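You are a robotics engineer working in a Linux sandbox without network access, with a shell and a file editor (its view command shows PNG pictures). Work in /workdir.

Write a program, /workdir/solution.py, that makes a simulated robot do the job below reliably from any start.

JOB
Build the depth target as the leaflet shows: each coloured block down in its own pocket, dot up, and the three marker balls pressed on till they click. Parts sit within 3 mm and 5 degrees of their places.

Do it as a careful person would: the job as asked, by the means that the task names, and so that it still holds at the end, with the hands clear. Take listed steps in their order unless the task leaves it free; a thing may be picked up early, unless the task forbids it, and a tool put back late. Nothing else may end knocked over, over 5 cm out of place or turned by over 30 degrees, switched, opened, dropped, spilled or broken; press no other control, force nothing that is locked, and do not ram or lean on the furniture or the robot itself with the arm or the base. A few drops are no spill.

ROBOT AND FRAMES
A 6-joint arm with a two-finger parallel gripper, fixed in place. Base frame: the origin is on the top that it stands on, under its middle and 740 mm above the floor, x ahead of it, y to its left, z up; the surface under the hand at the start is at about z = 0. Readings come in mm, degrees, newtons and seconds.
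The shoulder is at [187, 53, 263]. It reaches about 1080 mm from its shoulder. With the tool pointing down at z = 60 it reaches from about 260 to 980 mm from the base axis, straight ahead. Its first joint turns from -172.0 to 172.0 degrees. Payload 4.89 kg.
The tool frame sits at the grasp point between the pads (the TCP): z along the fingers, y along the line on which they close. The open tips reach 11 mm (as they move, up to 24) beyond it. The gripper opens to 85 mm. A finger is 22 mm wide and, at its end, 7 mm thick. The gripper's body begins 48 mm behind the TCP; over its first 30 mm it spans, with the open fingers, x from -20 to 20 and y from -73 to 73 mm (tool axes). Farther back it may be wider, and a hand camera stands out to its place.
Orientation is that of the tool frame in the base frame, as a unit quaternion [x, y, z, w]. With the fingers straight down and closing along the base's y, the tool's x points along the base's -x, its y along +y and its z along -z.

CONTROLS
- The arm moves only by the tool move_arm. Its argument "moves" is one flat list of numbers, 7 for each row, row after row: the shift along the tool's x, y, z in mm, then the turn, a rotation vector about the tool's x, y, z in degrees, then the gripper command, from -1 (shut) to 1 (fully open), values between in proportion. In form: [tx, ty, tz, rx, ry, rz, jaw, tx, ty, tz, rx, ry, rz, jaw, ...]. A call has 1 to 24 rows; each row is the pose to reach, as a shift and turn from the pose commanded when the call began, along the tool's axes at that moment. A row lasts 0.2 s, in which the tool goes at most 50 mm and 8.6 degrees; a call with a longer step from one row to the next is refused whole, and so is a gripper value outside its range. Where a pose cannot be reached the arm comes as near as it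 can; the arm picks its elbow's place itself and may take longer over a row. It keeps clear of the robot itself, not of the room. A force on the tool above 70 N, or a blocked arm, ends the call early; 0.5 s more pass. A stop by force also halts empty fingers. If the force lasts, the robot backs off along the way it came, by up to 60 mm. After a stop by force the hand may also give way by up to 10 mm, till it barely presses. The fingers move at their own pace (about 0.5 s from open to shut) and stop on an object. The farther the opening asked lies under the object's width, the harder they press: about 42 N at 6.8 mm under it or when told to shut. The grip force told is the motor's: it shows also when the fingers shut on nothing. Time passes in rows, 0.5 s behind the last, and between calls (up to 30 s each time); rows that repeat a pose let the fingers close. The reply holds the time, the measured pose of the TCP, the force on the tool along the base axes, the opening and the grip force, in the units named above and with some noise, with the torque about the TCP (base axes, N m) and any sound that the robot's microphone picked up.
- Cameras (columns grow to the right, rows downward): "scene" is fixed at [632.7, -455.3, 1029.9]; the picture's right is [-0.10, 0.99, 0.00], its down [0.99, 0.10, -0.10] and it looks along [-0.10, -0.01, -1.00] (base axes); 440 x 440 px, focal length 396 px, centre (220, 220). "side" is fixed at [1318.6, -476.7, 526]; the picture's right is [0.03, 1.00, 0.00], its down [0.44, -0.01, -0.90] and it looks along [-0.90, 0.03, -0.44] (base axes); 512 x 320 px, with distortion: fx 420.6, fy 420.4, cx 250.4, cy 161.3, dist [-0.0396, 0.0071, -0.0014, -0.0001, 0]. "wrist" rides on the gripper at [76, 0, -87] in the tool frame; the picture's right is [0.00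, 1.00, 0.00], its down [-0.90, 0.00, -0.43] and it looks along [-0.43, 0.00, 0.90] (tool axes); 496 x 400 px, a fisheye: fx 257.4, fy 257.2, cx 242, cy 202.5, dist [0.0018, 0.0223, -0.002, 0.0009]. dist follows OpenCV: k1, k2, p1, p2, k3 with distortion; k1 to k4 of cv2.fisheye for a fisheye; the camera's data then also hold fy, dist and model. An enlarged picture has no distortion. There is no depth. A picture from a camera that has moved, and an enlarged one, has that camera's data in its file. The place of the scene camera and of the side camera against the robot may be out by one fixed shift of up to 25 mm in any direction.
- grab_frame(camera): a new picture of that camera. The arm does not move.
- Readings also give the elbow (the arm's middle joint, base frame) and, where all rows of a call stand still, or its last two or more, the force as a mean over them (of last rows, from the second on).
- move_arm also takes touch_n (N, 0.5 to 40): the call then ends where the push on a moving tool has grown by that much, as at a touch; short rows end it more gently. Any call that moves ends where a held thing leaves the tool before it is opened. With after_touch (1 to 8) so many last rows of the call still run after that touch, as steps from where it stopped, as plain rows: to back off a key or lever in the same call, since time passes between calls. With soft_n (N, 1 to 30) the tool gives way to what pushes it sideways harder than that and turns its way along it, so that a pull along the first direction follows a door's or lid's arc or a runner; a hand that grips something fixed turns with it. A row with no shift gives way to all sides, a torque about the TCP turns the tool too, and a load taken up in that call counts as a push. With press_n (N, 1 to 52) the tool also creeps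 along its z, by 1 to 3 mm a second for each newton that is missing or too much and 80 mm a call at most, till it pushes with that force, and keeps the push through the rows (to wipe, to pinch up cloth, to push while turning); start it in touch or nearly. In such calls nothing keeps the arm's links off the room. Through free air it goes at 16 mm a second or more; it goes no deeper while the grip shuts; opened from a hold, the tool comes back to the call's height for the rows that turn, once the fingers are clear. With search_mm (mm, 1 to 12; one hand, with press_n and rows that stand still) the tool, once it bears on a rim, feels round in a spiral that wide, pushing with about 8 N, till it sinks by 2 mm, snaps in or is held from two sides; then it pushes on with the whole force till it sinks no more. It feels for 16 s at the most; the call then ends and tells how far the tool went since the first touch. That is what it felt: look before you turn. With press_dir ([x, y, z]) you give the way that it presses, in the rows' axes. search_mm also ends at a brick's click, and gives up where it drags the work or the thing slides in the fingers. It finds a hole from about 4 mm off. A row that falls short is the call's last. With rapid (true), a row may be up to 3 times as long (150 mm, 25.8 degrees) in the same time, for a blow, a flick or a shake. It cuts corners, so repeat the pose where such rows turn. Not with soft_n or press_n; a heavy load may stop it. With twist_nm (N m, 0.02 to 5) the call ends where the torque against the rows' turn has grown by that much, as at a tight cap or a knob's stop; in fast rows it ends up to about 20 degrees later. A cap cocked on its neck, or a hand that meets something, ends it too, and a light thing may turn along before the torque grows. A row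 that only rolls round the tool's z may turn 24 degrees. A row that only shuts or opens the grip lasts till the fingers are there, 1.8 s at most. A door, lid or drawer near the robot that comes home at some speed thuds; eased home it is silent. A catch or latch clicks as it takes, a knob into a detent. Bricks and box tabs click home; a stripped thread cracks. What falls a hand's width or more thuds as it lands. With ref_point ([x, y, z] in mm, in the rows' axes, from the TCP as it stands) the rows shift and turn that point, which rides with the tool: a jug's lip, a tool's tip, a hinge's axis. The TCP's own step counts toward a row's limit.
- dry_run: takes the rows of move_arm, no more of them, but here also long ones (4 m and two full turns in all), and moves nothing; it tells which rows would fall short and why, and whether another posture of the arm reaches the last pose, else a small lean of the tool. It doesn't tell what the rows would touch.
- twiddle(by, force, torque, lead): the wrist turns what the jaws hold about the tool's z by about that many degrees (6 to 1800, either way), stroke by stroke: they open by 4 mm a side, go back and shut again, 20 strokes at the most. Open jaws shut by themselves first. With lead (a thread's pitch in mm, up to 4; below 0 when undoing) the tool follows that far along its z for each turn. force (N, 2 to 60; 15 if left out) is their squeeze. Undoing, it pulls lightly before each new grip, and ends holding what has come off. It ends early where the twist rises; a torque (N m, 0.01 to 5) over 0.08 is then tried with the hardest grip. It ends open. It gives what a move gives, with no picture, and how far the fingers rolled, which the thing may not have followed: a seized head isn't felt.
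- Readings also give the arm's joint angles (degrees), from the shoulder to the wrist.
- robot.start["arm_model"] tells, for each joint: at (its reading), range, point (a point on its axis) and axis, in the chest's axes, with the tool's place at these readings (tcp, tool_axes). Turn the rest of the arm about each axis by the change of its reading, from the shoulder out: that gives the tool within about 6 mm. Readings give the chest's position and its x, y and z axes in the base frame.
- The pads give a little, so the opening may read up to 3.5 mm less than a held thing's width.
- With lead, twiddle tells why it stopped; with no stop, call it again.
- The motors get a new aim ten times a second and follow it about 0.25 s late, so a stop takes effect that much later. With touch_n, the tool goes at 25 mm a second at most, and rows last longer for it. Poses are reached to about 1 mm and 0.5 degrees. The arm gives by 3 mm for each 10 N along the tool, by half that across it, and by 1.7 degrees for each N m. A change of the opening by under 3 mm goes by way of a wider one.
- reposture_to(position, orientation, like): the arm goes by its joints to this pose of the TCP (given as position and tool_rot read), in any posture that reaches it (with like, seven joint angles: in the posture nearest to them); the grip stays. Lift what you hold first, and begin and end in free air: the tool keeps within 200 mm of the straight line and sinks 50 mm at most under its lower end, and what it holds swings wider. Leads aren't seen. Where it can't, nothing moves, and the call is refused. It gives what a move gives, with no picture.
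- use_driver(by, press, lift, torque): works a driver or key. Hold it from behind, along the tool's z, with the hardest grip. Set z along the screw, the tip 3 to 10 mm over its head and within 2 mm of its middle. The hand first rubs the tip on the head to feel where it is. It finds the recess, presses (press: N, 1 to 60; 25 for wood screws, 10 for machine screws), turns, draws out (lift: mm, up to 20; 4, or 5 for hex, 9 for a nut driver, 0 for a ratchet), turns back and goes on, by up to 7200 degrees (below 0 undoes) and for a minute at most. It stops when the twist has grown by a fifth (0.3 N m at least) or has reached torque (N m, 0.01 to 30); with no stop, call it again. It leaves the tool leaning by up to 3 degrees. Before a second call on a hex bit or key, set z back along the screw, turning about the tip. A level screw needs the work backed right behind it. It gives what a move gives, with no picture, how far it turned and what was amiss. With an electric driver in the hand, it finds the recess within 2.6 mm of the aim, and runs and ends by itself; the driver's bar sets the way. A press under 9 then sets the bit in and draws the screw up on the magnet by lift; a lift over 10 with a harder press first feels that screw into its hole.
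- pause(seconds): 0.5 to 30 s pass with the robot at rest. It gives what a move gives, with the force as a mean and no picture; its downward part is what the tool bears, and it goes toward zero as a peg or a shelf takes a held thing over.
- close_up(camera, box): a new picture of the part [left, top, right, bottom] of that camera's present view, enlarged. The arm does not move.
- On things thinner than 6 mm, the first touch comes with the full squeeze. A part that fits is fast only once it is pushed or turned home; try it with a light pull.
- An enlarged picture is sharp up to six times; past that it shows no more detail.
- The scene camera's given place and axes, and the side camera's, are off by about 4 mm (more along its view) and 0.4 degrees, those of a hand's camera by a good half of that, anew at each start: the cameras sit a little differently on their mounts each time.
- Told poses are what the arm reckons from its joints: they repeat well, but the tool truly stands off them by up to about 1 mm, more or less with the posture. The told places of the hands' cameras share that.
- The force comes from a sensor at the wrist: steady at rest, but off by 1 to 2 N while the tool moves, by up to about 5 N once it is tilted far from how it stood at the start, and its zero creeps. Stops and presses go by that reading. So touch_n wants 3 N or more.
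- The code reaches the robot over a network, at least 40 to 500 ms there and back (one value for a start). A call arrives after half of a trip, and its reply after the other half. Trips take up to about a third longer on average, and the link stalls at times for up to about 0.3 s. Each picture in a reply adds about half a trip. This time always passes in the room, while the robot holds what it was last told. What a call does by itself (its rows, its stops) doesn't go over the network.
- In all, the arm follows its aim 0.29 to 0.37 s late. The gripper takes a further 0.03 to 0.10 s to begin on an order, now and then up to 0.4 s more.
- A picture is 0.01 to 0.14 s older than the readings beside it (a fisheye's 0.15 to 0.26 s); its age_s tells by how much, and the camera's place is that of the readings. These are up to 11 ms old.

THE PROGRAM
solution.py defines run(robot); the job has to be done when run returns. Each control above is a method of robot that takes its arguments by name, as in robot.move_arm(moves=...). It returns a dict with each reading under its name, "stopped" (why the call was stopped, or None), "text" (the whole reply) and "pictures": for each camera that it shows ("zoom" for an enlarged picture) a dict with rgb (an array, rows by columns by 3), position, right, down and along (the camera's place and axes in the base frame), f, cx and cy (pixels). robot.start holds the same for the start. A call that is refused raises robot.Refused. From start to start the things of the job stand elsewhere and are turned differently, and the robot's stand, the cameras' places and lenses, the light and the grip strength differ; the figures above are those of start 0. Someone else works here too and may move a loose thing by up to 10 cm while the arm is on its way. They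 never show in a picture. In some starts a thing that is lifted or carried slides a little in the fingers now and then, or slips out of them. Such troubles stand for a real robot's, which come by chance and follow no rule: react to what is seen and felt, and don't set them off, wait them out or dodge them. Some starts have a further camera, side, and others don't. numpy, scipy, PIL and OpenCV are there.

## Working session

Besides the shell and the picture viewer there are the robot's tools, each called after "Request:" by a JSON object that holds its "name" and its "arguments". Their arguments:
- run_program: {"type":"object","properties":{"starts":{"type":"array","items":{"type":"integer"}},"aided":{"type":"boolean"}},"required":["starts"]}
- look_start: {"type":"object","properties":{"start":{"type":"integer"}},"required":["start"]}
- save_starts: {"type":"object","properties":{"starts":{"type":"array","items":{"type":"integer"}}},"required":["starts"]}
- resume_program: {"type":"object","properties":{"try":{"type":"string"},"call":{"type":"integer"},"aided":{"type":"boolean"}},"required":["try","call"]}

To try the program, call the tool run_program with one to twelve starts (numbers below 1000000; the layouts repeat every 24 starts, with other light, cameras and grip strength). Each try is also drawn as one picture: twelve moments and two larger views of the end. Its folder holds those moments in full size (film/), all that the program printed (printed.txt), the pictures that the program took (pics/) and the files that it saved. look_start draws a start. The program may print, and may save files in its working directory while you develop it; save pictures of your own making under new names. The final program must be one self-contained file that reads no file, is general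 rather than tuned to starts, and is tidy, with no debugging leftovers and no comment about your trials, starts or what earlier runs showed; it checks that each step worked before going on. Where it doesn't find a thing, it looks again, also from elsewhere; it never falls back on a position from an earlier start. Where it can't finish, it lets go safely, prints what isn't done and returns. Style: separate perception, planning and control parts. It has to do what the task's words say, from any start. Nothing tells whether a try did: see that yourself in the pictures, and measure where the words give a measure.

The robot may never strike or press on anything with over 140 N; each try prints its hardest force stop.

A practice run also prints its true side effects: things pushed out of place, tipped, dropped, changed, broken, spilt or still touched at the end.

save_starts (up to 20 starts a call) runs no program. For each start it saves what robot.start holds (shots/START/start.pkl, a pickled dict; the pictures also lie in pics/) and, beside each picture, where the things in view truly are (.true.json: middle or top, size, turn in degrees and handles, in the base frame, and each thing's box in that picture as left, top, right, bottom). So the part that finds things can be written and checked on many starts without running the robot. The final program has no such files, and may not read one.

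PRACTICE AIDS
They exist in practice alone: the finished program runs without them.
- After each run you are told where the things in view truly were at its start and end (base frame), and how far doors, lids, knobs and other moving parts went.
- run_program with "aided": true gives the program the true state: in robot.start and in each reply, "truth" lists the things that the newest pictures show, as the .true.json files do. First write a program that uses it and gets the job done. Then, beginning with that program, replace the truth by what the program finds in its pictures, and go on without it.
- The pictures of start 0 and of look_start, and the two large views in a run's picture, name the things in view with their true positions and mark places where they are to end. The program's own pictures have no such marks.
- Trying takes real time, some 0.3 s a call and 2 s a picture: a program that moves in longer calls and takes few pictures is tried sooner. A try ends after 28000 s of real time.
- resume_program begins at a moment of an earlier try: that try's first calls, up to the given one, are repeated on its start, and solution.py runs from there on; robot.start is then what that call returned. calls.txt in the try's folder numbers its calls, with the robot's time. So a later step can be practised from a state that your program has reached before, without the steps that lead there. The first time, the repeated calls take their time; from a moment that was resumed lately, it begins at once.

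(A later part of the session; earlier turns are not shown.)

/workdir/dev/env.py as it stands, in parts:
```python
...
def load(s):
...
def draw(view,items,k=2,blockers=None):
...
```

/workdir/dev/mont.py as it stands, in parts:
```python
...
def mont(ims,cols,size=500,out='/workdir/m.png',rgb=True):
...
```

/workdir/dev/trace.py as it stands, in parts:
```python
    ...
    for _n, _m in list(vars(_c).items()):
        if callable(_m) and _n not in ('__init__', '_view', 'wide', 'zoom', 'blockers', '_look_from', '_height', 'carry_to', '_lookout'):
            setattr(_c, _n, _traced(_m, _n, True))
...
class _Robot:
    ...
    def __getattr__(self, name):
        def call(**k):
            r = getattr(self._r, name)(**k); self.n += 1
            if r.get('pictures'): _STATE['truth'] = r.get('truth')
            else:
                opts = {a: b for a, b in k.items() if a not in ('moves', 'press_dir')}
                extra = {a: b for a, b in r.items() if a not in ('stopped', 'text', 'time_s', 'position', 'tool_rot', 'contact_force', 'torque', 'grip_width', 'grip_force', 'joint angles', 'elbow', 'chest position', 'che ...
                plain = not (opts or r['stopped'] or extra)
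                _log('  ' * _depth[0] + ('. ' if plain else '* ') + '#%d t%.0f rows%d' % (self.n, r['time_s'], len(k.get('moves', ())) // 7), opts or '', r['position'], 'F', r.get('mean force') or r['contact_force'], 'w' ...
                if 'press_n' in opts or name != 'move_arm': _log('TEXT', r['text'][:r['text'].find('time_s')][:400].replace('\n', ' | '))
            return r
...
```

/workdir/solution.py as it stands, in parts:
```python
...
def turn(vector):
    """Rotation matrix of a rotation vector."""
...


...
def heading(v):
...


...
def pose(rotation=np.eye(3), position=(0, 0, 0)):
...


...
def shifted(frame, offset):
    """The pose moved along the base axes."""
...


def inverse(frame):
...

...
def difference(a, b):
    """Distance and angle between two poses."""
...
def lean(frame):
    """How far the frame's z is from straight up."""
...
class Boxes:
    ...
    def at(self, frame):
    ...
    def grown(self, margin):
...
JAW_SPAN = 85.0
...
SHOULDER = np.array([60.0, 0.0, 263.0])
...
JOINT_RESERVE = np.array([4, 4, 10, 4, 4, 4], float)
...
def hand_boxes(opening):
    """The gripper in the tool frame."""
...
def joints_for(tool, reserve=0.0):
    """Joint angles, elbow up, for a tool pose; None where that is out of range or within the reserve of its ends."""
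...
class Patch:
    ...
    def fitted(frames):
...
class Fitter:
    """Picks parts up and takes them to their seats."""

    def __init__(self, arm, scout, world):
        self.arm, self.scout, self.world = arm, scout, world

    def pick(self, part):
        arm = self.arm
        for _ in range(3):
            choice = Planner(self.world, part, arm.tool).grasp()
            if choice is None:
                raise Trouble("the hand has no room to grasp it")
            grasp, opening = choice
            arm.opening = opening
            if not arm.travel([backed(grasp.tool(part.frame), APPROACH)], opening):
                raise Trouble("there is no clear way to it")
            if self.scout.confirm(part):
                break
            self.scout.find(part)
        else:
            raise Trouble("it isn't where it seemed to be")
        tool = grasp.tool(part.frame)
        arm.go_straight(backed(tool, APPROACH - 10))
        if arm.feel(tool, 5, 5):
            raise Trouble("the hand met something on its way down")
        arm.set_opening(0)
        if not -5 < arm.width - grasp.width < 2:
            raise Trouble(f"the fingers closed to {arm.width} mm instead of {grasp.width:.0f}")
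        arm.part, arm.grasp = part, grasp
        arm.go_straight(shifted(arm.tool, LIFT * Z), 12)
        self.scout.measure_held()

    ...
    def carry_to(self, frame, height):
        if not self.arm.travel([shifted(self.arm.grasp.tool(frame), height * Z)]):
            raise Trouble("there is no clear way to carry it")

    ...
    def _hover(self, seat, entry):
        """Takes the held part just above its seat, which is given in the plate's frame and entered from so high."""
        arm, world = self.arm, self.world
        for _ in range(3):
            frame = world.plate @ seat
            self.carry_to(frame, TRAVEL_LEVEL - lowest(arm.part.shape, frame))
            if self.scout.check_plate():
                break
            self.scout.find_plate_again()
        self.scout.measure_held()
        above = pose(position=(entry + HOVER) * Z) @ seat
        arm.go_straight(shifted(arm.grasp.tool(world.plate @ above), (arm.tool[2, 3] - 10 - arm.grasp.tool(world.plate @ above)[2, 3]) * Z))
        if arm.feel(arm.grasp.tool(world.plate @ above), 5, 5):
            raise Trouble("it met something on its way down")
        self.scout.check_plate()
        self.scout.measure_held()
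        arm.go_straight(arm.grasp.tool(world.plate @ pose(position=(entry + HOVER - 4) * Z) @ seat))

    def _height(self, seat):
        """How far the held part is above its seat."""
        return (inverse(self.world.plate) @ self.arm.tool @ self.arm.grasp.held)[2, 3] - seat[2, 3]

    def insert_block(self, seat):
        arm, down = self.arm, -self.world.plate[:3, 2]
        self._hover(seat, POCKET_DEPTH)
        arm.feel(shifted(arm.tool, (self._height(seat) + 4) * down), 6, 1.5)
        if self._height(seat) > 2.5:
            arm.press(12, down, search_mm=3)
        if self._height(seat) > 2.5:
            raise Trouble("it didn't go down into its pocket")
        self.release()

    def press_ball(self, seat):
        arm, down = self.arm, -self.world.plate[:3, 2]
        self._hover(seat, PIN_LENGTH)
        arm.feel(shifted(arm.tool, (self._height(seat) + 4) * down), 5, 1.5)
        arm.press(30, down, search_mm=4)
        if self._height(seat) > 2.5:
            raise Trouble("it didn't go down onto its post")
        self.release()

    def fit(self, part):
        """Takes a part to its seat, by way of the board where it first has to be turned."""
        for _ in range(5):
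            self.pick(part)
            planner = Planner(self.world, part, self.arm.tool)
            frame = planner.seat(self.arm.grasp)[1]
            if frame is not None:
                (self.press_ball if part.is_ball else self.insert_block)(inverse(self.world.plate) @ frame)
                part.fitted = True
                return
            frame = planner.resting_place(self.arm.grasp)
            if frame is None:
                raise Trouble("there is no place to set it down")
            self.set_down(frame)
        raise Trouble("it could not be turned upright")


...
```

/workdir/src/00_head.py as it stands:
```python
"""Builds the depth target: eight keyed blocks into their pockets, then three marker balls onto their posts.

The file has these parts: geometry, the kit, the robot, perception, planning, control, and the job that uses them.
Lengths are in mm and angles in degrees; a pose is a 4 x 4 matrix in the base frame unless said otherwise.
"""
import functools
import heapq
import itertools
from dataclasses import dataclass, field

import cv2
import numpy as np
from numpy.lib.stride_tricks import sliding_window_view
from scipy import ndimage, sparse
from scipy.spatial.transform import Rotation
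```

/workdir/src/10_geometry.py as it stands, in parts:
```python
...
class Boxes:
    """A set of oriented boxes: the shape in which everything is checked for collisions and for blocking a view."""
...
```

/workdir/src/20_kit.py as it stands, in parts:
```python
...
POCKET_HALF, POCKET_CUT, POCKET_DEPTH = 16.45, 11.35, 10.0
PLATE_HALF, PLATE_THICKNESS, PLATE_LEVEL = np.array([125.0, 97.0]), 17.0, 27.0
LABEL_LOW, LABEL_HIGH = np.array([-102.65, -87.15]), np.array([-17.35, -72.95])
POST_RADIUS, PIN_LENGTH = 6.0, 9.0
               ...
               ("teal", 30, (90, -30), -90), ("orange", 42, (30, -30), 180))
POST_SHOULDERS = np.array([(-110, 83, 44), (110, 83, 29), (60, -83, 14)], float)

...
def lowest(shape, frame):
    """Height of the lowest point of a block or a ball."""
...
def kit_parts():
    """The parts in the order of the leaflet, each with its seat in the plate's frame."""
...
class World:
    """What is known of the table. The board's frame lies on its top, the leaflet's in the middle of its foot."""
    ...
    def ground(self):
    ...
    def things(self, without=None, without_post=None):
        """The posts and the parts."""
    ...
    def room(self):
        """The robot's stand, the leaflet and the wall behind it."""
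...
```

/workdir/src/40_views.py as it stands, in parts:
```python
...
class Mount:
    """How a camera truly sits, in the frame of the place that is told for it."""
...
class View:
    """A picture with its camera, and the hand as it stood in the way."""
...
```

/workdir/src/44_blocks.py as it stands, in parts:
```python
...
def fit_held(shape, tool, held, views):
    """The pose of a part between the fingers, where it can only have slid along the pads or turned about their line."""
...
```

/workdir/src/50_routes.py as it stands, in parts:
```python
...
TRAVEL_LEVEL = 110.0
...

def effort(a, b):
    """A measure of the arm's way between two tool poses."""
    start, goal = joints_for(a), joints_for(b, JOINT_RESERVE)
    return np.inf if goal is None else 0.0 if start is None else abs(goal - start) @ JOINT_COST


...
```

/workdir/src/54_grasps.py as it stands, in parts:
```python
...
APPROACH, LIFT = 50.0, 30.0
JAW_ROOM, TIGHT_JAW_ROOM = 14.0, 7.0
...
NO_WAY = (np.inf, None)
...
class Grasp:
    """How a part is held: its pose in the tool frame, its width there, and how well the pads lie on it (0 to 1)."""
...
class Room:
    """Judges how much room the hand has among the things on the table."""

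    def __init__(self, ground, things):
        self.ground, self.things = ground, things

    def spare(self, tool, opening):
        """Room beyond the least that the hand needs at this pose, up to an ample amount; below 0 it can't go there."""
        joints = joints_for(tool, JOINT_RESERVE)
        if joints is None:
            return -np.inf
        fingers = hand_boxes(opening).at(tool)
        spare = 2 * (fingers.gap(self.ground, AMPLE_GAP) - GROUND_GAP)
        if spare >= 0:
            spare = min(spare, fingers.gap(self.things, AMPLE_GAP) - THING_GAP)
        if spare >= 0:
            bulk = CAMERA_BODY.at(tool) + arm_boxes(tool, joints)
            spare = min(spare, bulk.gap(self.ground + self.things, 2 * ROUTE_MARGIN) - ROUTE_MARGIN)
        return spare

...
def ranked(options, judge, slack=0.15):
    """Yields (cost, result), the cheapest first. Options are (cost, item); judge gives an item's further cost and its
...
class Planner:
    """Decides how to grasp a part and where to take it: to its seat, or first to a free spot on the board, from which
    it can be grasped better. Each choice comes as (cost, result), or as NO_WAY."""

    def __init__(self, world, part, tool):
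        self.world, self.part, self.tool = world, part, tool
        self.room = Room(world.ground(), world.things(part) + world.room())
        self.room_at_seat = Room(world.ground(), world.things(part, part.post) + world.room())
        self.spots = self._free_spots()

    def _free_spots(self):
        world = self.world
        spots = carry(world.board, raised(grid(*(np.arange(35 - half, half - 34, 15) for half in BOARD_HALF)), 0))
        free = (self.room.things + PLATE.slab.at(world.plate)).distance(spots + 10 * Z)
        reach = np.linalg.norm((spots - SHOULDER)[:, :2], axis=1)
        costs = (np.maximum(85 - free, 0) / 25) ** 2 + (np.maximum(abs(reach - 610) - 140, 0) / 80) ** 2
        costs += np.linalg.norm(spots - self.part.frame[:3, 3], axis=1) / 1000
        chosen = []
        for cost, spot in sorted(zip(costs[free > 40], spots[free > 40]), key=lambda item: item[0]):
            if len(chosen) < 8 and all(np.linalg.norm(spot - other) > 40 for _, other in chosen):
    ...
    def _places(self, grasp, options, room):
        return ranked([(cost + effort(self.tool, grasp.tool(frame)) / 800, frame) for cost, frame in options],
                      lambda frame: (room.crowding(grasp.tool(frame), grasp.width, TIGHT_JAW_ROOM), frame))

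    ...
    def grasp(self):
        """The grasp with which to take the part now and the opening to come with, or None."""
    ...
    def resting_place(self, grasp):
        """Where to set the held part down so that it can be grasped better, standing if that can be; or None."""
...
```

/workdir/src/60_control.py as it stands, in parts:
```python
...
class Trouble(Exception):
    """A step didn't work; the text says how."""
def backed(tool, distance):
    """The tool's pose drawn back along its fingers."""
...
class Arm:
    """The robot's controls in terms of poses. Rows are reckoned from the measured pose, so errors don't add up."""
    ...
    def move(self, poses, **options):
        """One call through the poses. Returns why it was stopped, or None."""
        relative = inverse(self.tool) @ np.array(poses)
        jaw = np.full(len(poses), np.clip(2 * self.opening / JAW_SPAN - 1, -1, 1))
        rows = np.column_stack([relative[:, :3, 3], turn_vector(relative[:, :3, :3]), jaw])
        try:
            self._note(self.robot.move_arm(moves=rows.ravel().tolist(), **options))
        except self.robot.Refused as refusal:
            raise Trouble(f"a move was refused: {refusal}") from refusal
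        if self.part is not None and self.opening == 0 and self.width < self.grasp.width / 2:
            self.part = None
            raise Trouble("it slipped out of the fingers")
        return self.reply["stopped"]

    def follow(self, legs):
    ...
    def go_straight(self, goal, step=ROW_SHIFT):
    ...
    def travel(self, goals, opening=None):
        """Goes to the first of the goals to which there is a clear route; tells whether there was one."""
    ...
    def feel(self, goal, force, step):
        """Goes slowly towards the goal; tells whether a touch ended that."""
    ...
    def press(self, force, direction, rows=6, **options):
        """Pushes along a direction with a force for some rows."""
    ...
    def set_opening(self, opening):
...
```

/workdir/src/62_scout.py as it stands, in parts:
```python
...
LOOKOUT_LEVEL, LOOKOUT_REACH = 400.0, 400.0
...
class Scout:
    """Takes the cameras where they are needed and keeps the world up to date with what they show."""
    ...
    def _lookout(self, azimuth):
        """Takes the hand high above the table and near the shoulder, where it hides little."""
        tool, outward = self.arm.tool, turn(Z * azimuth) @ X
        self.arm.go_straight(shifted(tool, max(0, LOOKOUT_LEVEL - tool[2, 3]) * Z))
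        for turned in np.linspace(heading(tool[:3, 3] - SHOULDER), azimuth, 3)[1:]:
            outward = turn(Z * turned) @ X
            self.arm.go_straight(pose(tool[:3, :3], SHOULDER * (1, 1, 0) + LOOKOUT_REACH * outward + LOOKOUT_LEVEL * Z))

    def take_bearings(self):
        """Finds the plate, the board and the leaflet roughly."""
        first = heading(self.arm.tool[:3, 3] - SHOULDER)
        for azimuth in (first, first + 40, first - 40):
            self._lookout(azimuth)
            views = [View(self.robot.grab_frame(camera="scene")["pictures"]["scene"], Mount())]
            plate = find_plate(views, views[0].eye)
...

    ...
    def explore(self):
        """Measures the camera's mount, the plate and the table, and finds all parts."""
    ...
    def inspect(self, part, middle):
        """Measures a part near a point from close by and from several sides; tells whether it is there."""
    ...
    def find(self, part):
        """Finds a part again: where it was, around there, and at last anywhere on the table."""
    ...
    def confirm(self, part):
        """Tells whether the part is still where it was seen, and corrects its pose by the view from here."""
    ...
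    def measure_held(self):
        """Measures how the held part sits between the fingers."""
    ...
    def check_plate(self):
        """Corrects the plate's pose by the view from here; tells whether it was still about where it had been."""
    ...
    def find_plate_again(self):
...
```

```bash
cd /workdir && python - <<'E'
import re
def sub(f,a,b,n=1):
    s=open(f).read(); assert a in s,(f,a); open(f,'w').write(s.replace(a,b) if n==0 else s.replace(a,b,n))
sub('src/20_kit.py','17.0, 27.0','18.0, 28.0')
sub('src/20_kit.py','(-110, 83, 44), (110, 83, 29), (60, -83, 14)','(-110, 83, 43), (110, 83, 28), (60, -83, 13)')
f='src/54_grasps.py'
sub(f,'''    def __init__(self, ground, things):
        self.ground, self.things = ground, things
''','''    def __init__(self, ground, things, slack):
        self.ground, self.things = ground.grown(-slack), things.grown(-slack)
        self.reserve = JOINT_RESERVE / (1 + slack)
''')
sub(f,'''        joints = joints_for(tool, JOINT_RESERVE)
        if joints is None:
            return -np.inf
        fingers = hand_boxes(opening).at(tool)
        spare = 2 * (''','''        joints = joints_for(tool, self.reserve)
        if joints is None:
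            return -np.inf
        fingers = hand_boxes(opening).at(tool)
        spare = 3 * (''')
sub(f,'''    it can be grasped better. Each choice comes as (cost, result), or as NO_WAY."""

    def __init__(self, world, part, tool):
        self.world, self.part, self.tool = world, part, tool
        self.room = Room(world.ground(), world.things(part) + world.room())
        self.room_at_seat = Room(world.ground(), world.things(part, part.post) + world.room())
        self.spots = self._free_spots()

    def _free_spots(self):
        world''','''    it can be grasped better. Each choice comes as (cost, result), or as NO_WAY. The slack is taken off the margins."""

    def __init__(self, world, part, tool, slack=0.0):
        self.world, self.part, self.tool = world, part, tool
        self.room = Room(world.ground(), world.things(part) + world.room(), slack)
        self.room_at_seat = Room(world.ground(), world.things(part, part.post) + world.room(), slack)

    @functools.cached_property
    def spots(self):
        """Free spots on the board, each with its cost."""
        world''')
sub(f,'''        return ranked([(cost + effort(self.tool, grasp.tool(frame)) / 800, frame) for cost, frame in options],''',
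'''        return ranked([(cost + effort(self.tool, grasp.tool(frame), room.reserve) / 800, frame) for cost, frame in options],''')
sub('src/50_routes.py','''def effort(a, b):''','''def effort(a, b, reserve=JOINT_RESERVE):''')
sub('src/50_routes.py','''joints_for(a), joints_for(b, JOINT_RESERVE)''','''joints_for(a), joints_for(b, reserve)''')
sub('src/62_scout.py','''        tool, outward = self.arm.tool, turn(Z * azimuth) @ X
        self.arm.go_straight(shifted(tool, max(0, LOOKOUT_LEVEL - tool[2, 3]) * Z))
        for turned in np.linspace(heading(tool[:3, 3] - SHOULDER), azimuth, 3)[1:]:
            outward = turn(Z * turned) @ X
            self.arm.go_straight(pose(tool[:3, :3], SHOULDER * (1, 1, 0) + LOOKOUT_REACH * outward + LOOKOUT_LEVEL * Z))
''','''        tool = self.arm.tool
        self.arm.go_straight(shifted(tool, max(0, LOOKOUT_LEVEL - tool[2, 3]) * Z))
        place = SHOULDER * (1, 1, 0) + turn(Z * azimuth) @ (LOOKOUT_REACH, 0, LOOKOUT_LEVEL)
        self.arm.go_straight(pose(tool[:3, :3], place))
''')
sub('src/62_scout.py','''        for azimuth in (first, first + 40, first - 40):''','''        for azimuth in (first, first + 30, first - 30):''')
E
cat > src/64_fitter.py <<'E'


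# ======================================================================================================================
# Control: handling the parts
# ======================================================================================================================

HOVER, SLACK = 10.0, 1.5


class Fitter:
    """Picks parts up and takes them to their seats."""

    def __init__(self, arm, scout, world):
        self.arm, self.scout, self.world = arm, scout, world

    def fit(self, part):
        """Takes a part to its seat, by way of the board where it first has to be turned."""
        for _ in range(5):
            self._pick(part)
            seat = self._carry_to_seat(part)
            if seat is not None:
                (self._press_ball if part.is_ball else self._insert_block)(seat)
                part.fitted = True
                return
            self._set_down(part)
        raise Trouble("it could not be turned upright")

    def recover(self, part):
        """After a trouble: sets down what is held, gets the hand clear and looks where the part has got to."""
        arm = self.arm
        if arm.still_holds():
            arm.go_straight(shifted(arm.tool, LIFT * Z), 12)
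            self.scout.measure_held()
            self._set_down(part)
        else:
            self._withdraw()
            self.scout.find(part)

    def _pick(self, part):
        arm = self.arm
        for _ in range(3):
            choice = Planner(self.world, part, arm.tool).grasp()
            if choice is None:
                raise Trouble("the hand has no room to grasp it")
            grasp, arm.opening = choice
            if not arm.travel([backed(grasp.tool(part.frame), APPROACH)], arm.opening):
                raise Trouble("there is no clear way to it")
            if self.scout.confirm(part):
                break
            self.scout.find(part)
        else:
            raise Trouble("it isn't where it seemed to be")
        tool = grasp.tool(part.frame)
        arm.go_straight(backed(tool, APPROACH - 10))
        if arm.feel(tool, 5, 5):
            raise Trouble("the hand met something on its way down")
        arm.set_opening(0)
        if not -5 < arm.width - grasp.width < 2:
            raise Trouble(f"the fingers closed to {arm.width} mm instead of {grasp.width:.0f}")
        arm.part, arm.grasp = part, Grasp(inverse(arm.tool) @ part.frame, grasp.width, grasp.hold)
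        arm.go_straight(shifted(arm.tool, LIFT * Z), 12)
        self.scout.measure_held()

    def _withdraw(self):
        """Opens fingers that are closed on something, and draws the hand back."""
        arm = self.arm
        if arm.opening == 0 and arm.width > 2:
            arm.set_opening(min(arm.width + TIGHT_JAW_ROOM, JAW_SPAN))
        if arm.tool[2, 3] < TRAVEL_LEVEL + APPROACH:
            arm.go_straight(backed(arm.tool, APPROACH), 15)

    def _release(self):
        arm = self.arm
        arm.part.frame, arm.part = arm.tool @ arm.grasp.held, None
        self._withdraw()

    def _carry_over(self, frame, height):
        if not self.arm.travel([shifted(self.arm.grasp.tool(frame), height * Z)]):
            raise Trouble("there is no clear way to carry it")

    def _set_down(self, part):
        arm = self.arm
        frame = Planner(self.world, part, arm.tool, SLACK).resting_place(arm.grasp)
        if frame is None:
            raise Trouble("there is no place to set it down")
        self._carry_over(frame, LIFT)
        self.scout.measure_held()
        arm.go_straight(shifted(arm.grasp.tool(frame), 15 * Z))
        arm.feel(shifted(arm.grasp.tool(frame), -4 * Z), 3, 1.5)
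        self._release()
        part.laid = lean(frame) > 45
        if not self.scout.inspect(part, part.frame[:3, 3]):
            self.scout.find(part)

    def _carry_to_seat(self, part):
        """Takes the held part high over its seat and returns that in the plate's frame; None if it is held unfit."""
        arm, world = self.arm, self.world
        for _ in range(4):
            frame = Planner(world, part, arm.tool, SLACK).seat(arm.grasp)[1]
            if frame is None:
                return None
            seat, planned = inverse(world.plate) @ frame, arm.grasp.tool(frame)
            self._carry_over(frame, TRAVEL_LEVEL - lowest(part.shape, frame))
            if not self.scout.check_plate():
                self.scout.find_plate_again()
            self.scout.measure_held()
            if max(difference(planned, self._over(seat, 0))) < 5 and difference(arm.tool, planned)[1] < 5:
                return seat
        raise Trouble("the plate keeps moving")

    def _over(self, seat, height):
        """The tool's pose that has the held part so high above its seat."""
        return self.arm.grasp.tool(self.world.plate @ shifted(seat, height * Z))

    def _height(self, seat):
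        """How far the held part is above its seat."""
        return (inverse(self.world.plate) @ self.arm.tool @ self.arm.grasp.held)[2, 3] - seat[2, 3]

    def _line_up(self, seat, entry):
        """Lowers the held part till it is just above the pocket's rim or the pin's tip, and lines it up by sight."""
        arm = self.arm
        if arm.feel(self._over(seat, entry + HOVER), 5, 5):
            raise Trouble("it met something on its way down")
        self.scout.check_plate()
        self.scout.measure_held()
        arm.go_straight(self._over(seat, entry + 0.4 * HOVER))

    def _insert_block(self, seat):
        arm = self.arm
        self._line_up(seat, POCKET_DEPTH)
        arm.feel(self._over(seat, -4), 6, 1.5)
        if self._height(seat) > 2.5:
            arm.press(12, -self.world.plate[:3, 2], search_mm=3)
        if self._height(seat) > 2.5:
            raise Trouble("it didn't go down into its pocket")
        self._release()

    def _press_ball(self, seat):
        arm = self.arm
        self._line_up(seat, PIN_LENGTH)
        arm.feel(self._over(seat, -4), 5, 1.5)
        arm.press(30, -self.world.plate[:3, 2], search_mm=4)
        if self._height(seat) > 2.5:
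            raise Trouble("it didn't go down onto its post")
        self._release()
E
python - <<'E'
def sub(f,a,b,n=1):
    s=open(f).read(); assert a in s,(f,a); open(f,'w').write(s.replace(a,b,n))
sub('/workdir/src/60_control.py','''        if self.part is not None and self.opening == 0 and self.width < self.grasp.width / 2:
            self.part = None
            raise Trouble("it slipped out of the fingers")
        return self.reply["stopped"]
''','''        if self.part is not None and self.width < self.grasp.width / 2:
            self.part.frame, self.part = self.tool @ self.grasp.held, None
            raise Trouble("it slipped out of the fingers")
        return self.reply["stopped"]

    def still_holds(self):
        """Gives the fingers time to shut, and tells whether the part is still between them."""
        with contextlib.suppress(Trouble):
            self.move([self.tool] * 3)
        return self.part is not None
''')
sub('/workdir/src/00_head.py','import functools','import contextlib\nimport functools')
sub('/workdir/dev/trace.py',"'_height', 'carry_to', '_lookout'","'_height', '_carry_over', '_over', '_lookout', '_release', '_withdraw', 'measure_held', 'check_plate', '_line_up'")
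sub('/workdir/dev/trace.py',"r['stopped'] or '', extra","(r['stopped'] or '')[:60], extra")
E
cat > src/70_job.py <<'E'


# ======================================================================================================================
# The job
# ======================================================================================================================

ATTEMPTS = 6


def fit_with_care(part, scout, fitter):
    """Fits one part, sorting out each trouble before the next attempt."""
    for attempt in range(ATTEMPTS):
        try:
            if attempt or part.frame is None:
                fitter.recover(part)
            fitter.fit(part)
            return
        except Trouble as trouble:
            print(f"The {part.name}: {trouble}.")
    raise Trouble(f"the {part.name} could not be fitted")


def run(robot):
    world = World()
    arm = Arm(robot, world)
    scout = Scout(robot, arm, world)
    fitter = Fitter(arm, scout, world)
    try:
        scout.take_bearings()
        scout.explore()
        for part in world.parts:
            fit_with_care(part, scout, fitter)
    except Trouble as trouble:
        print(f"Stopping: {trouble}.")
    left = [part.name for part in world.parts if not part.fitted]
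    print("Not done: " + ", ".join(left) if left else "All parts are fitted.")
E
python dev/build.py dev/trace.py && python -c "
import ast;ast.parse(open('/workdir/solution.py').read())"
```

```text
(no output)
```

Request:
{"name": "run_program", "arguments": {"starts": [1,10,7]}}

```text
start 1: the program ran to its end; ended at 571 s after 336 calls; force stops 0; side effects: none; picture: runs/010_start1/film.png
truly, at the start (base frame, mm): target plate middle [758.0, -83.0, 45.0], turned -1.0 degrees; white block middle [1013.0, -7.0, 43.0], turned 163.0 degrees; red block middle [570.0, -32.0, 37.0], turned -40.0 degrees; blue block middle [410.0, -229.0, 30.0], turned -108.0 degrees; yellow block middle [897.0, -249.0, 24.0], turned -147.0 degrees; green block middle [643.0, 83.0, 28.0], turned 124.0 degrees; purple block middle [993.0, -161.0, 22.0], turned 75.0 degrees; orange block middle [930.0, -96.0, 31.0], turned -85.0 degrees; teal block middle [379.0, 45.0, 15.0], turned 106.0 degrees; marker ball middle [595.0, 127.0, 24.0], turned 113.0 degrees; marker ball middle [662.0, -228.0, 14.0], turned 164.0 degrees; marker ball middle [714.0, -229.0, 14.0], turned 50.0 degrees; leaflet middle [684.0, -398.0, 133.0], turned 180.0 degrees; target kit board middle [735.0, -26.0, 5.0], turned -179.0 degrees
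truly, at the end (base frame, mm): target plate middle [758.0, -83.0, 45.0], turned -1.0 degrees; white block middle [668.0, -52.0, 51.0], turned 0.0 degrees; red block middle [728.0, -52.0, 45.0], turned -91.0 degrees; blue block middle [788.0, -53.0, 48.0], turned 90.0 degrees; yellow block middle [848.0, -54.0, 42.0], turned 179.0 degrees; green block middle [667.0, -112.0, 36.0], turned 90.0 degrees; purple block middle [727.0, -112.0, 30.0], turned -1.0 degrees; orange block middle [788.0, -113.0, 39.0], turned 179.0 degrees; teal block middle [847.0, -113.0, 33.0], turned -91.0 degrees; marker ball middle [649.0, 1.0, 86.0], turned 106.0 degrees; marker ball middle [869.0, -1.0, 71.0], turned 152.0 degrees; marker ball middle [817.0, -166.0, 56.0], turned 48.0 degrees; target kit board middle [735.0, -26.0, 5.0], turned -179.0 degrees; leaflet middle [684.0, -398.0, 133.0], turned 180.0 degrees; brown mailer left front ear middle [937.0, -139.0, -193.0], turned to -0.0 degrees (shut 90.0, open 0.0); brown mailer left outer wall middle [945.0, -220.0, -193.0], turned to -0.0 degrees (shut 90.0, open 0.0)
truly, parts that move: brown mailer left front ear turns from 90 (shut) to 0 (open) degrees: -0 at the start, -0 to -0 on the way, -0 at the end; brown mailer left outer wall turns from 90 (shut) to 0 (open) degrees: -0 at the start, -0 to -0 on the way, -0 at the end; brown mailer left back ear turns from 90 (shut) to 0 (open) degrees: 0 at the start, 0 to 0 on the way, 0 at the end; brown mailer left inner wall turns from 90 (shut) to 0 (open) degrees: 0 at the start, 0 to 0 on the way, 0 at the end
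The red block: it slipped out of the fingers.
The blue block: it slipped out of the fingers.
The purple block: it didn't go down into its pocket.
All parts are fitted.

start 10: the program ran to its end; ended at 558 s after 291 calls; force stops 0; side effects: none; picture: runs/010_start10/film.png
truly, at the start (base frame, mm): target plate middle [602.0, -119.0, 45.0], turned 109.0 degrees; white block middle [894.0, 59.0, 43.0], turned -160.0 degrees; red block middle [428.0, -125.0, 37.0], turned -107.0 degrees; blue block middle [408.0, -220.0, 30.0], turned 44.0 degrees; yellow block middle [852.0, -127.0, 34.0], turned -177.0 degrees; green block middle [382.0, 28.0, 28.0], turned -139.0 degrees; purple block middle [922.0, -229.0, 12.0], turned -113.0 degrees; orange block middle [963.0, -99.0, 21.0], turned -118.0 degrees; teal block middle [363.0, -72.0, 25.0], turned -29.0 degrees; marker ball middle [939.0, 11.0, 14.0], turned 140.0 degrees; marker ball middle [553.0, 101.0, 24.0], turned 24.0 degrees; marker ball middle [401.0, 90.0, 24.0], turned 68.0 degrees; target kit board middle [620.0, -45.0, 5.0], turned 180.0 degrees
truly, at the end (base frame, mm): target plate middle [601.0, -120.0, 45.0], turned 108.0 degrees; white block middle [601.0, -214.0, 51.0], turned 108.0 degrees; red block middle [583.0, -158.0, 45.0], turned 18.0 degrees; blue block middle [563.0, -100.0, 48.0], turned -162.0 degrees; yellow block middle [545.0, -44.0, 42.0], turned -71.0 degrees; green block middle [658.0, -195.0, 36.0], turned -162.0 degrees; purple block middle [639.0, -139.0, 30.0], turned 108.0 degrees; orange block middle [621.0, -82.0, 39.0], turned -72.0 degrees; teal block middle [602.0, -25.0, 33.0], turned 18.0 degrees; marker ball middle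 [557.0, -250.0, 86.0], turned 103.0 degrees; marker ball middle [662.0, -37.0, 56.0], turned 22.0 degrees; marker ball middle [488.0, -41.0, 71.0], turned 37.0 degrees; target kit board middle [620.0, -45.0, 5.0], turned -180.0 degrees; leaflet middle [589.0, -392.0, 133.0], turned -180.0 degrees; brown mailer left inner wall middle [907.0, -220.0, -193.0], turned to 0.0 degrees (shut 90.0, open 0.0)
truly, parts that move: brown mailer left inner wall turns from 90 (shut) to 0 (open) degrees: 0 at the start, 0 to 0 on the way, 0 at the end
The blue block: it didn't go down into its pocket.
All parts are fitted.

start 7: the program ran to its end; ended at 601 s after 316 calls; force stops 0; side effects: none; picture: runs/010_start7/film.png
truly, at the start (base frame, mm): target plate middle [719.0, -135.0, 45.0], turned -180.0 degrees; white block middle [950.0, -295.0, 33.0], turned -131.0 degrees; red block middle [488.0, 45.0, 37.0], turned -51.0 degrees; blue block middle [537.0, -40.0, 40.0], turned 166.0 degrees; yellow block middle [1017.0, -190.0, 34.0], turned 153.0 degrees; green block middle [603.0, 42.0, 28.0], turned 113.0 degrees; purple block middle [974.0, 30.0, 22.0], turned 54.0 degrees; orange block middle [818.0, -303.0, 21.0], turned -84.0 degrees; teal block middle [569.0, -277.0, 15.0], turned -157.0 degrees; marker ball middle [859.0, 63.0, 24.0], turned 55.0 degrees; marker ball middle [671.0, 84.0, 14.0], turned -77.0 degrees; marker ball middle [747.0, 4.0, 24.0], turned 132.0 degrees; target kit board middle [719.0, -95.0, 5.0], turned -180.0 degrees; leaflet middle [768.0, -452.0, 133.0], turned 178.0 degrees
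truly, at the end (base frame, mm): target plate middle [719.0, -135.0, 45.0], turned 180.0 degrees; white block middle [809.0, -165.0, 51.0], turned 180.0 degrees; red block middle [749.0, -164.0, 45.0], turned 90.0 degrees; blue block middle [689.0, -165.0, 48.0], turned -90.0 degrees; yellow block middle [629.0, -165.0, 42.0], turned 0.0 degrees; green block middle [809.0, -105.0, 36.0], turned -90.0 degrees; purple block middle [749.0, -104.0, 30.0], turned -180.0 degrees; orange block middle [689.0, -105.0, 39.0], turned 0.0 degrees; teal block middle [629.0, -104.0, 33.0], turned 90.0 degrees; marker ball middle [829.0, -218.0, 86.0], turned 46.0 degrees; marker ball middle [609.0, -218.0, 72.0], turned -99.0 degrees; marker ball middle [659.0, -52.0, 56.0], turned 120.0 degrees; target kit board middle [719.0, -95.0, 5.0], turned -180.0 degrees; leaflet middle [768.0, -452.0, 133.0], turned 178.0 degrees
The orange block: it slipped out of the fingers.
All parts are fitted.
```

```bash
cd /workdir; cat runs/010_start7/log.txt | sed -n '/^fit ball for the tall/,$p' | cut -c1-330 | head -80; grep -B14 -A3 "_insert_block TROUBLE it didn" runs/010_start1/log.txt runs/010_start10/log.txt -h | cut -c1-300
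```

```text
fit ball for the tall post
  _pick ball for the tall post
    plan.grasp  -> (Grasp(w19 slant0.0 hold0.98 at [ 0.   0.  13.4]) 33.00) 0.2s
    . #263 t518 rows13  [860.3, 62.7, 89.3] F [0.6, -0.5, 0.2] w 32.6 0.2  
    confirm ball for the tall post
      => True
    . #265 t519 rows2  [858.4, 63.2, 81.7] F [1.0, -0.4, 0.5] w 32.6 0.0  
    * #266 t522 rows9 {'touch_n': 5} [858.5, 63.2, 40.3] F [1.2, -0.5, 0.3] w 32.6 0.0  
    . #267 t523 rows2  [858.4, 63.2, 40.3] F [0.96, -0.49, 0.42] w 18.9 30.7  
    . #268 t524 rows4  [858.5, 63.1, 70.2] F [0.7, -0.2, -0.1] w 18.9 30.9  
    fit_held grey [858.5 63.1 70.2 yaw-83.7 lean179.3] [-0.3 -0.4 12.8 yaw-120.0 lean179.8] (v97) -> Fit(0.97 [858.6 63.3 58.3 yaw36.8 lean1.2]) 0.0s
  _carry_to_seat ball for the tall post
    . #270 t528 rows15  [829.6, -218.5, 140.6] F [0.89, -0.27, -0.03] w 18.9 31.2  
    refit_plate [719.0 -135.2 27.7 yaw179.9 lean0.1] (v98) -> Fit(0.99 [719.0 -133.9 27.6 yaw180.0 lean0.2]) 0.0s
    fit_held grey [829.6 -218.5 140.6 yaw-100.6 lean179.1] [-0.1 -0.0 11.9 yaw-120.4 lean179.2] (v99) -> Fit(0.92 [829.7 -218.9 130.5 yaw15.3 lean0.3]) 0.0s
    => [-110.0 83.0 61.5 yaw-160.0 lean0.0]
  _press_ball [-110.0 83.0 61.5 yaw-160.0 lean0.0]
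    * #273 t530 rows5 {'touch_n': 5} [828.9, -216.2, 119.2] F [0.5, -0.1, 0.3] w 18.9 31.2  
    refit_plate [719.0 -133.9 27.6 yaw180.0 lean0.2] (v100) -> Fit(0.99 [719.4 -133.8 27.3 yaw-179.9 lean0.2]) 0.0s
    fit_held grey [828.9 -216.2 119.2 yaw-95.8 lean179.2] [0.2 -0.1 10.1 yaw-115.8 lean179.2] (v101) -> Fit(0.96 [829.0 -216.5 109.0 yaw17.3 lean0.3]) 0.0s
    . #276 t532 rows2  [828.9, -215.7, 111.9] F [1.1, 0.0, 0.1] w 18.9 31.0  
    * #277 t534 rows11 {'touch_n': 5} [829.1, -217.2, 100.6] F [0.4, -2.4, -1.0] w 18.9 30.9 stopped in row 10: the force on the tool changed by as much  {'heard': 'snap', 'stopped in row 10': "the force on the tool changed by as much as was asked; the commanded pose now lies on the row's line, as far along as the tool got"}
    * #278 t539 rows6 {'press_n': 30, 'search_mm': 4} [829.1, -217.5, 100.2] F [-2.16, -0.6, 9.02] w 18.9 30.3 stopped in row 6: it sank and bears again, or is held from t {'the tool went since the first touch': [0.0, -0.3, -0.4], 'stopped in row 6': 'it sank and bears again, or is held from two sides; the commanded pose is now 
TEXT 
    . #279 t540 rows2  [829.1, -217.5, 100.2] F [0.55, -0.35, 0.3] w 25.6 0.0  
    . #280 t542 rows5  [829.3, -216.6, 150.3] F [0.8, -0.2, 0.2] w 25.6 0.1  
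fit ball for the middle post
  _pick ball for the middle post
    plan.grasp  -> (Grasp(w19 slant0.0 hold0.98 at [ 0.   0.  13.4]) 33.00) 0.1s
    . #281 t545 rows13  [671.5, 84.2, 80.9] F [1.0, -0.4, 0.2] w 32.6 0.0  
    confirm ball for the middle post
      => True
    . #283 t546 rows2  [671.1, 84.3, 70.9] F [0.6, -0.2, 0.7] w 32.6 0.1  
    * #284 t549 rows9 {'touch_n': 5} [671.2, 84.7, 30.3] F [1.0, -0.2, 0.2] w 32.6 0.1  
    . #285 t550 rows2  [671.2, 84.7, 30.4] F [0.97, -0.23, 0.52] w 18.9 31.3  
    . #286 t552 rows4  [670.7, 84.9, 60.4] F [0.9, -0.3, 0.2] w 18.9 31.1  
    fit_held grey [670.7 84.9 60.4 yaw-93.0 lean179.7] [0.3 0.3 13.1 yaw-119.9 lean179.8] (v103) -> Fit(0.98 [670.8 84.5 47.8 yaw24.0 lean0.8]) 0.0s
  _carry_to_seat ball for the middle post
    . #288 t556 rows15  [608.7, -216.8, 140.2] F [1.06, -0.81, 0.51] w 18.9 31.2  
    refit_plate [719.4 -133.8 27.3 yaw-179.9 lean0.2] (v104) -> Fit(0.98 [720.2 -134.6 27.4 yaw179.9 lean0.2]) 0.0s
    fit_held grey [608.7 -216.8 140.2 yaw-117.2 lean179.7] [0.4 -0.1 12.6 yaw-117.0 lean179.5] (v105) -> Fit(0.86 [608.5 -217.7 128.9 yaw1.9 lean1.1]) 0.0s
    => [110.0 83.0 46.5 yaw180.0 lean0.0]
  _press_ball [110.0 83.0 46.5 yaw180.0 lean0.0]
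    * #291 t558 rows8 {'touch_n': 5} [610.7, -215.8, 104.0] F [0.5, -0.3, 0.0] w 18.9 31.2  
    refit_plate [720.2 -134.6 27.4 yaw179.9 lean0.2] (v106) -> Fit(0.99 [719.7 -134.4 27.5 yaw179.9 lean0.2]) 0.0s
    fit_held grey [610.7 -215.8 104.0 yaw-119.1 lean178.4] [0.8 -0.2 11.3 yaw-119.1 lean178.6] (v107) -> Fit(0.82 [610.4 -216.4 92.0 yaw-4.6 lean2.2]) 0.0s
    . #294 t560 rows2  [609.1, -217.1, 99.4] F [0.9, -0.3, 0.2] w 18.9 30.5  
    * #295 t562 rows12 {'touch_n': 5} [609.9, -217.0, 87.5] F [0.0, -0.2, -0.3] w 18.9 30.7 stopped in row 10: the force on the tool changed by as much  {'heard': 'snap', 'stopped in row 10': "the force on the tool changed by as much as was asked; the commanded pose now lies on the row's line, as far along as the tool got"}
    * #296 t568 rows6 {'press_n': 30, 'search_mm': 4} [609.8, -217.3, 86.7] F [-0.06, -0.31, 8.94] w 18.9 30.4 stopped in row 6: it sank and bears again, or is held from t {'the tool went since the first touch': [-0.3, 0.0, -0.8], 'heard': 'pop', 'stopped in row 6': 'it sank and bears again, or is held from two sides; the comman
TEXT 
    . #297 t569 rows2  [609.8, -217.3, 86.7] F [0.67, -0.1, 0.31] w 25.6 0.0  
    . #298 t571 rows5  [610.9, -217.0, 136.9] F [0.8, 0.0, -0.1] w 25.6 0.0  
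fit ball for the short post
  _pick ball for the short post
    plan.grasp  -> (Grasp(w19 slant0.0 hold0.98 at [ 0.   0.  13.4]) 33.00) 0.0s
    . #299 t573 rows10  [747.3, 3.7, 91.3] F [0.7, 0.0, -0.1] w 32.6 0.1  
    confirm ball for the short post
      => True
    . #301 t574 rows2  [746.7, 2.9, 81.2] F [0.6, 0.2, 0.3] w 32.6 0.0  
    * #302 t577 rows9 {'touch_n': 5} [747.6, 3.3, 40.4] F [0.4, -0.1, 0.4] w 32.6 0.0  
    . #303 t578 rows2  [747.5, 3.6, 41.3] F [0.68, -0.27, 0.26] w 18.9 31.0  
    . #304 t580 rows4  [747.7, 3.5, 70.9] F [0.9, 0.0, -0.1] w 18.9 31.4  
    fit_held grey [747.7 3.5 70.9 yaw-115.4 lean179.2] [-0.0 0.3 13.6 yaw-79.8 lean179.8] (v109) -> Fit(0.98 [748.1 3.8 58.9 yaw-31.2 lean1.1]) 0.0s
  _carry_to_seat ball for the short post
    . #306 t583 rows11  [659.6, -50.3, 140.6] F [0.36, -0.31, 0.09] w 18.9 30.8  
    refit_plate [719.7 -134.4 27.5 yaw179.9 lean0.2] (v110) -> Fit(0.98 [719.0 -134.7 28.3 yaw179.9 lean0.1]) 0.0s
    fit_held grey [659.6 -50.3 140.6 yaw-124.5 lean179.2] [-0.3 -0.3 12.0 yaw-84.3 lean179.6] (v111) -> Fit(0.99 [659.6 -50.5 128.8 yaw-36.8 lean0.4]) 0.0s
    => [60.0 -83.0 31.5 yaw140.0 lean0.0]
  _press_ball [60.0 -83.0 31.5 yaw140.0 lean0.0]
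    * #309 t586 rows11 {'touch_n': 5} [659.6, -51.2, 90.5] F [0.7, -0.5, 0.1] w 18.9 30.9  
    refit_plate [719.0 -134.7 28.3 yaw179.9 lean0.1] (v112) -> Fit(0.99 [718.7 -134.9 28.2 yaw179.9 lean0.1]) 0.0s
    fit_held grey [659.6 -51.2 90.5 yaw-127.8 lean179.6] [-0.0 -0.1 11.8 yaw-87.6 lean179.4] (v113) -> Fit(0.98 [659.5 -51.1 78.7 yaw-40.7 lean0.1]) 0.0s
    . #312 t587 rows2  [658.7, -51.7, 84.2] F [0.8, -0.5, 0.2] w 18.9 31.1  
    * #313 t590 rows12 {'touch_n': 5} [658.9, -51.9, 72.6] F [0.1, -0.4, -0.8] w 18.9 31.0 stopped in row 11: the force on the tool changed by as much  {'heard': 'snap', 'stopped in row 11': "the force on the tool changed by as much as was asked; the commanded pose now lies on the row's line, as far along as the tool got"}
    * #314 t598 rows6 {'press_n': 30, 'search_mm': 4} [659.1, -51.3, 52.7] F [-2.34, 0.58, 13.14] w 18.2 30.6 stopped in row 6: it sank and bears again, or is held from t {'the tool went since the first touch': [0.0, 0.4, -19.8], 'stopped in row 6': 'it sank and bears again, or is held from two sides; the commanded pose is now t
TEXT 
    . #315 t600 rows2  [659.3, -51.5, 52.3] F [0.87, -0.47, 1.87] w 25.6 0.5  
    . #316 t601 rows5  [660.6, -50.8, 102.3] F [0.5, -0.4, 0.1] w 25.6 0.1  
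    fit_held purple [991.7 -160.2 77.4 yaw164.0 lean169.6] [4.5 -0.6 25.6 yaw89.8 lean169.8] (v69) -> Fit(0.95 [992.2 -160.6 51.3 yaw74.2 lean0.4]) 0.0s
  _carry_to_seat purple block
    . #179 t335 rows19  [727.4, -112.0, 148.9] F [0.65, 0.27, -0.53] w 32.0 32.7  
    refit_plate [756.6 -82.4 27.9 yaw-0.8 lean0.2] (v70) -> Fit(0.97 [757.3 -82.4 28.1 yaw-0.8 lean0.2]) 0.0s
    fit_held purple [727.4 -112.0 148.9 yaw89.5 lean169.6] [4.1 -0.4 25.8 yaw89.9 lean169.8] (v71) -> Fit(0.93 [726.8 -111.5 125.6 yaw-0.4 lean1.8]) 0.0s
    => [-30.0 -30.0 2.0 yaw0.0 lean0.0]
  _insert_block [-30.0 -30.0 2.0 yaw0.0 lean0.0]
    * #182 t339 rows16 {'touch_n': 5} [726.9, -113.3, 73.3] F [0.6, 0.2, -0.8] w 32.0 32.8  
    refit_plate [757.3 -82.4 28.1 yaw-0.8 lean0.2] (v72) -> Fit(0.98 [757.2 -82.5 28.1 yaw-0.8 lean0.1]) 0.0s
    fit_held purple [726.9 -113.3 73.3 yaw88.9 lean171.1] [4.7 -0.4 22.8 yaw89.9 lean171.4] (v73) -> Fit(0.84 [726.5 -111.0 51.4 yaw-1.3 lean0.9]) 0.0s
    . #185 t341 rows2  [727.0, -114.3, 66.9] F [0.2, 0.6, -0.4] w 32.0 32.8  
    * #186 t342 rows13 {'touch_n': 6} [727.6, -113.8, 65.5] F [1.0, 0.9, 0.6] w 32.0 32.6 stopped in row 4: the force on the tool changed by as much a {'stopped in row 4': "the force on the tool changed by as much as was asked; the commanded pose now lies on the row's line, as far along as the tool 
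    * #187 t349 rows6 {'press_n': 12, 'search_mm': 3} [727.6, -112.6, 56.4] F [-1.82, 3.04, 7.21] w 32.0 32.8 stopped in row 6: it sank and bears again, or is held from t {'the tool went since the first touch': [-0.1, 1.2, -9.0], 'stopped in row 6': 'it sank and bears again, or is held from two side
TEXT 
  _insert_block TROUBLE it didn't go down into its pocket
fit TROUBLE it didn't go down into its pocket
recover purple block
  . #188 t350 rows3  [727.7, -112.6, 56.4] F [1.15, 1.2, 1.04] w 32.0 32.7  
--
  _carry_to_seat blue block
    . #128 t285 rows24  [564.7, -98.8, 159.0] F [-0.3, -0.8, 0.1] w 31.9 27.4  
    . #129 t286 rows4  [564.3, -100.1, 158.7] F [-0.47, -0.95, 0.27] w 31.9 27.3  
    refit_plate [602.5 -118.6 28.1 yaw108.4 lean0.2] (v52) -> Fit(0.97 [602.6 -118.8 27.8 yaw108.3 lean0.2]) 0.0s
    fit_held blue [564.3 -100.1 158.7 yaw-162.1 lean179.8] [0.2 -0.1 18.7 yaw-0.4 lean180.0] (v53) -> Fit(0.95 [564.8 -100.0 137.0 yaw-161.8 lean2.1]) 0.0s
    => [30.0 30.0 20.0 yaw90.0 lean0.0]
  _insert_block [30.0 30.0 20.0 yaw90.0 lean0.0]
    * #132 t290 rows14 {'touch_n': 5} [564.6, -99.3, 89.8] F [-0.4, -1.6, 0.2] w 31.9 27.6  
    refit_plate [602.6 -118.8 27.8 yaw108.3 lean0.2] (v54) -> Fit(0.95 [602.6 -118.6 27.5 yaw108.3 lean0.2]) 0.0s
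    fit_held blue [564.6 -99.3 89.8 yaw-162.1 lean178.0] [-0.5 -0.0 21.7 yaw-0.3 lean178.0] (v55) -> Fit(0.86 [564.7 -99.6 67.6 yaw-161.7 lean0.5]) 0.0s
    . #135 t292 rows2  [564.8, -99.5, 82.9] F [0.2, -1.0, 0.4] w 31.9 27.5  
    * #136 t295 rows12 {'touch_n': 6} [564.9, -99.3, 74.4] F [-1.0, 0.0, 1.3] w 31.9 27.9 stopped in row 10: the force on the tool changed by as much  {'stopped in row 10': "the force on the tool changed by as much as was asked; the commanded pose now lies on the row's line, as far along as the tool
    * #137 t300 rows6 {'press_n': 12, 'search_mm': 3} [562.8, -100.2, 74.6] F [-0.84, -0.24, 7.63] w 31.9 28.4 stopped in row 6: it sank and bears again, or is held from t {'the tool went since the first touch': [-2.2, -0.8, 0.6], 'stopped in row 6': 'it sank and bears again, or is held from two sid
TEXT 
  _insert_block TROUBLE it didn't go down into its pocket
fit TROUBLE it didn't go down into its pocket
recover blue block
  . #138 t301 rows3  [563.0, -100.2, 74.6] F [0.28, -0.58, 1.36] w 31.9 27.1  
```

```bash
cd /workdir && cat >> dev/env.py <<'E'
def pics(run):
    P=pickle.load(open('/workdir/runs/%s/pics.pkl'%run,'rb'))
    class L:
        def __len__(s): return len(P)
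        def raw(s,k): return P[k]
        def __getitem__(s,k):
            e=P[k]; v=View({**e['pic'],'rgb':cv2.imdecode(e['pic']['rgb'],1)},Mount(e['error'] if k>9 or k==0 else P[-1]['error']),Boxes(*e['hand'])); v.e=e; return v
        def world(s,k):
            e=P[k]; W=World(e['plate'],e['board'],e['leaflet'],e['table'],e['grey'])
            for p,(f,ft) in zip(W.parts,e['parts']): p.frame,p.fitted=f,ft
            return W
    return L()
E
cat > dev/t_held.py <<'E'
exec(open('dev/env.py').read())
ims=[]; parts=kit_parts()
for a in sys.argv[1:]:
    run,ks=a.split(':'); P=pics(run)
    for k in map(int,ks.split(',')):
        v=P[k]; i,held=v.e['held']; f=fit_held(parts[i].shape,v.e['tool'],held,[v]); print(k,v.image.shape,(inverse(v.e['tool'])@f.frame)[:3,3],f.support)
        ims.append(draw(v,[(parts[i].shape,f.frame)],2))
mont(ims,3,600)
E
python dev/t_held.py 010_start1:69,71,73 010_start10:53,55 010_start7:101
```

```text
69 (496, 496, 3) [ 4.13 -0.37 25.76] 0.9519024435662088
71 (496, 496, 3) [ 4.69 -0.44 22.81] 0.9274629141844885
73 (496, 496, 3) [ 5.64 -0.4  21.29] 0.844546847509938
53 (496, 496, 3) [-0.46 -0.04 21.71] 0.9501809950409364
55 (496, 496, 3) [-0.76 -0.03 22.17] 0.857425002024413
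101 (496, 496, 3) [ 0.24 -0.   10.16] 0.9560932051448702
```

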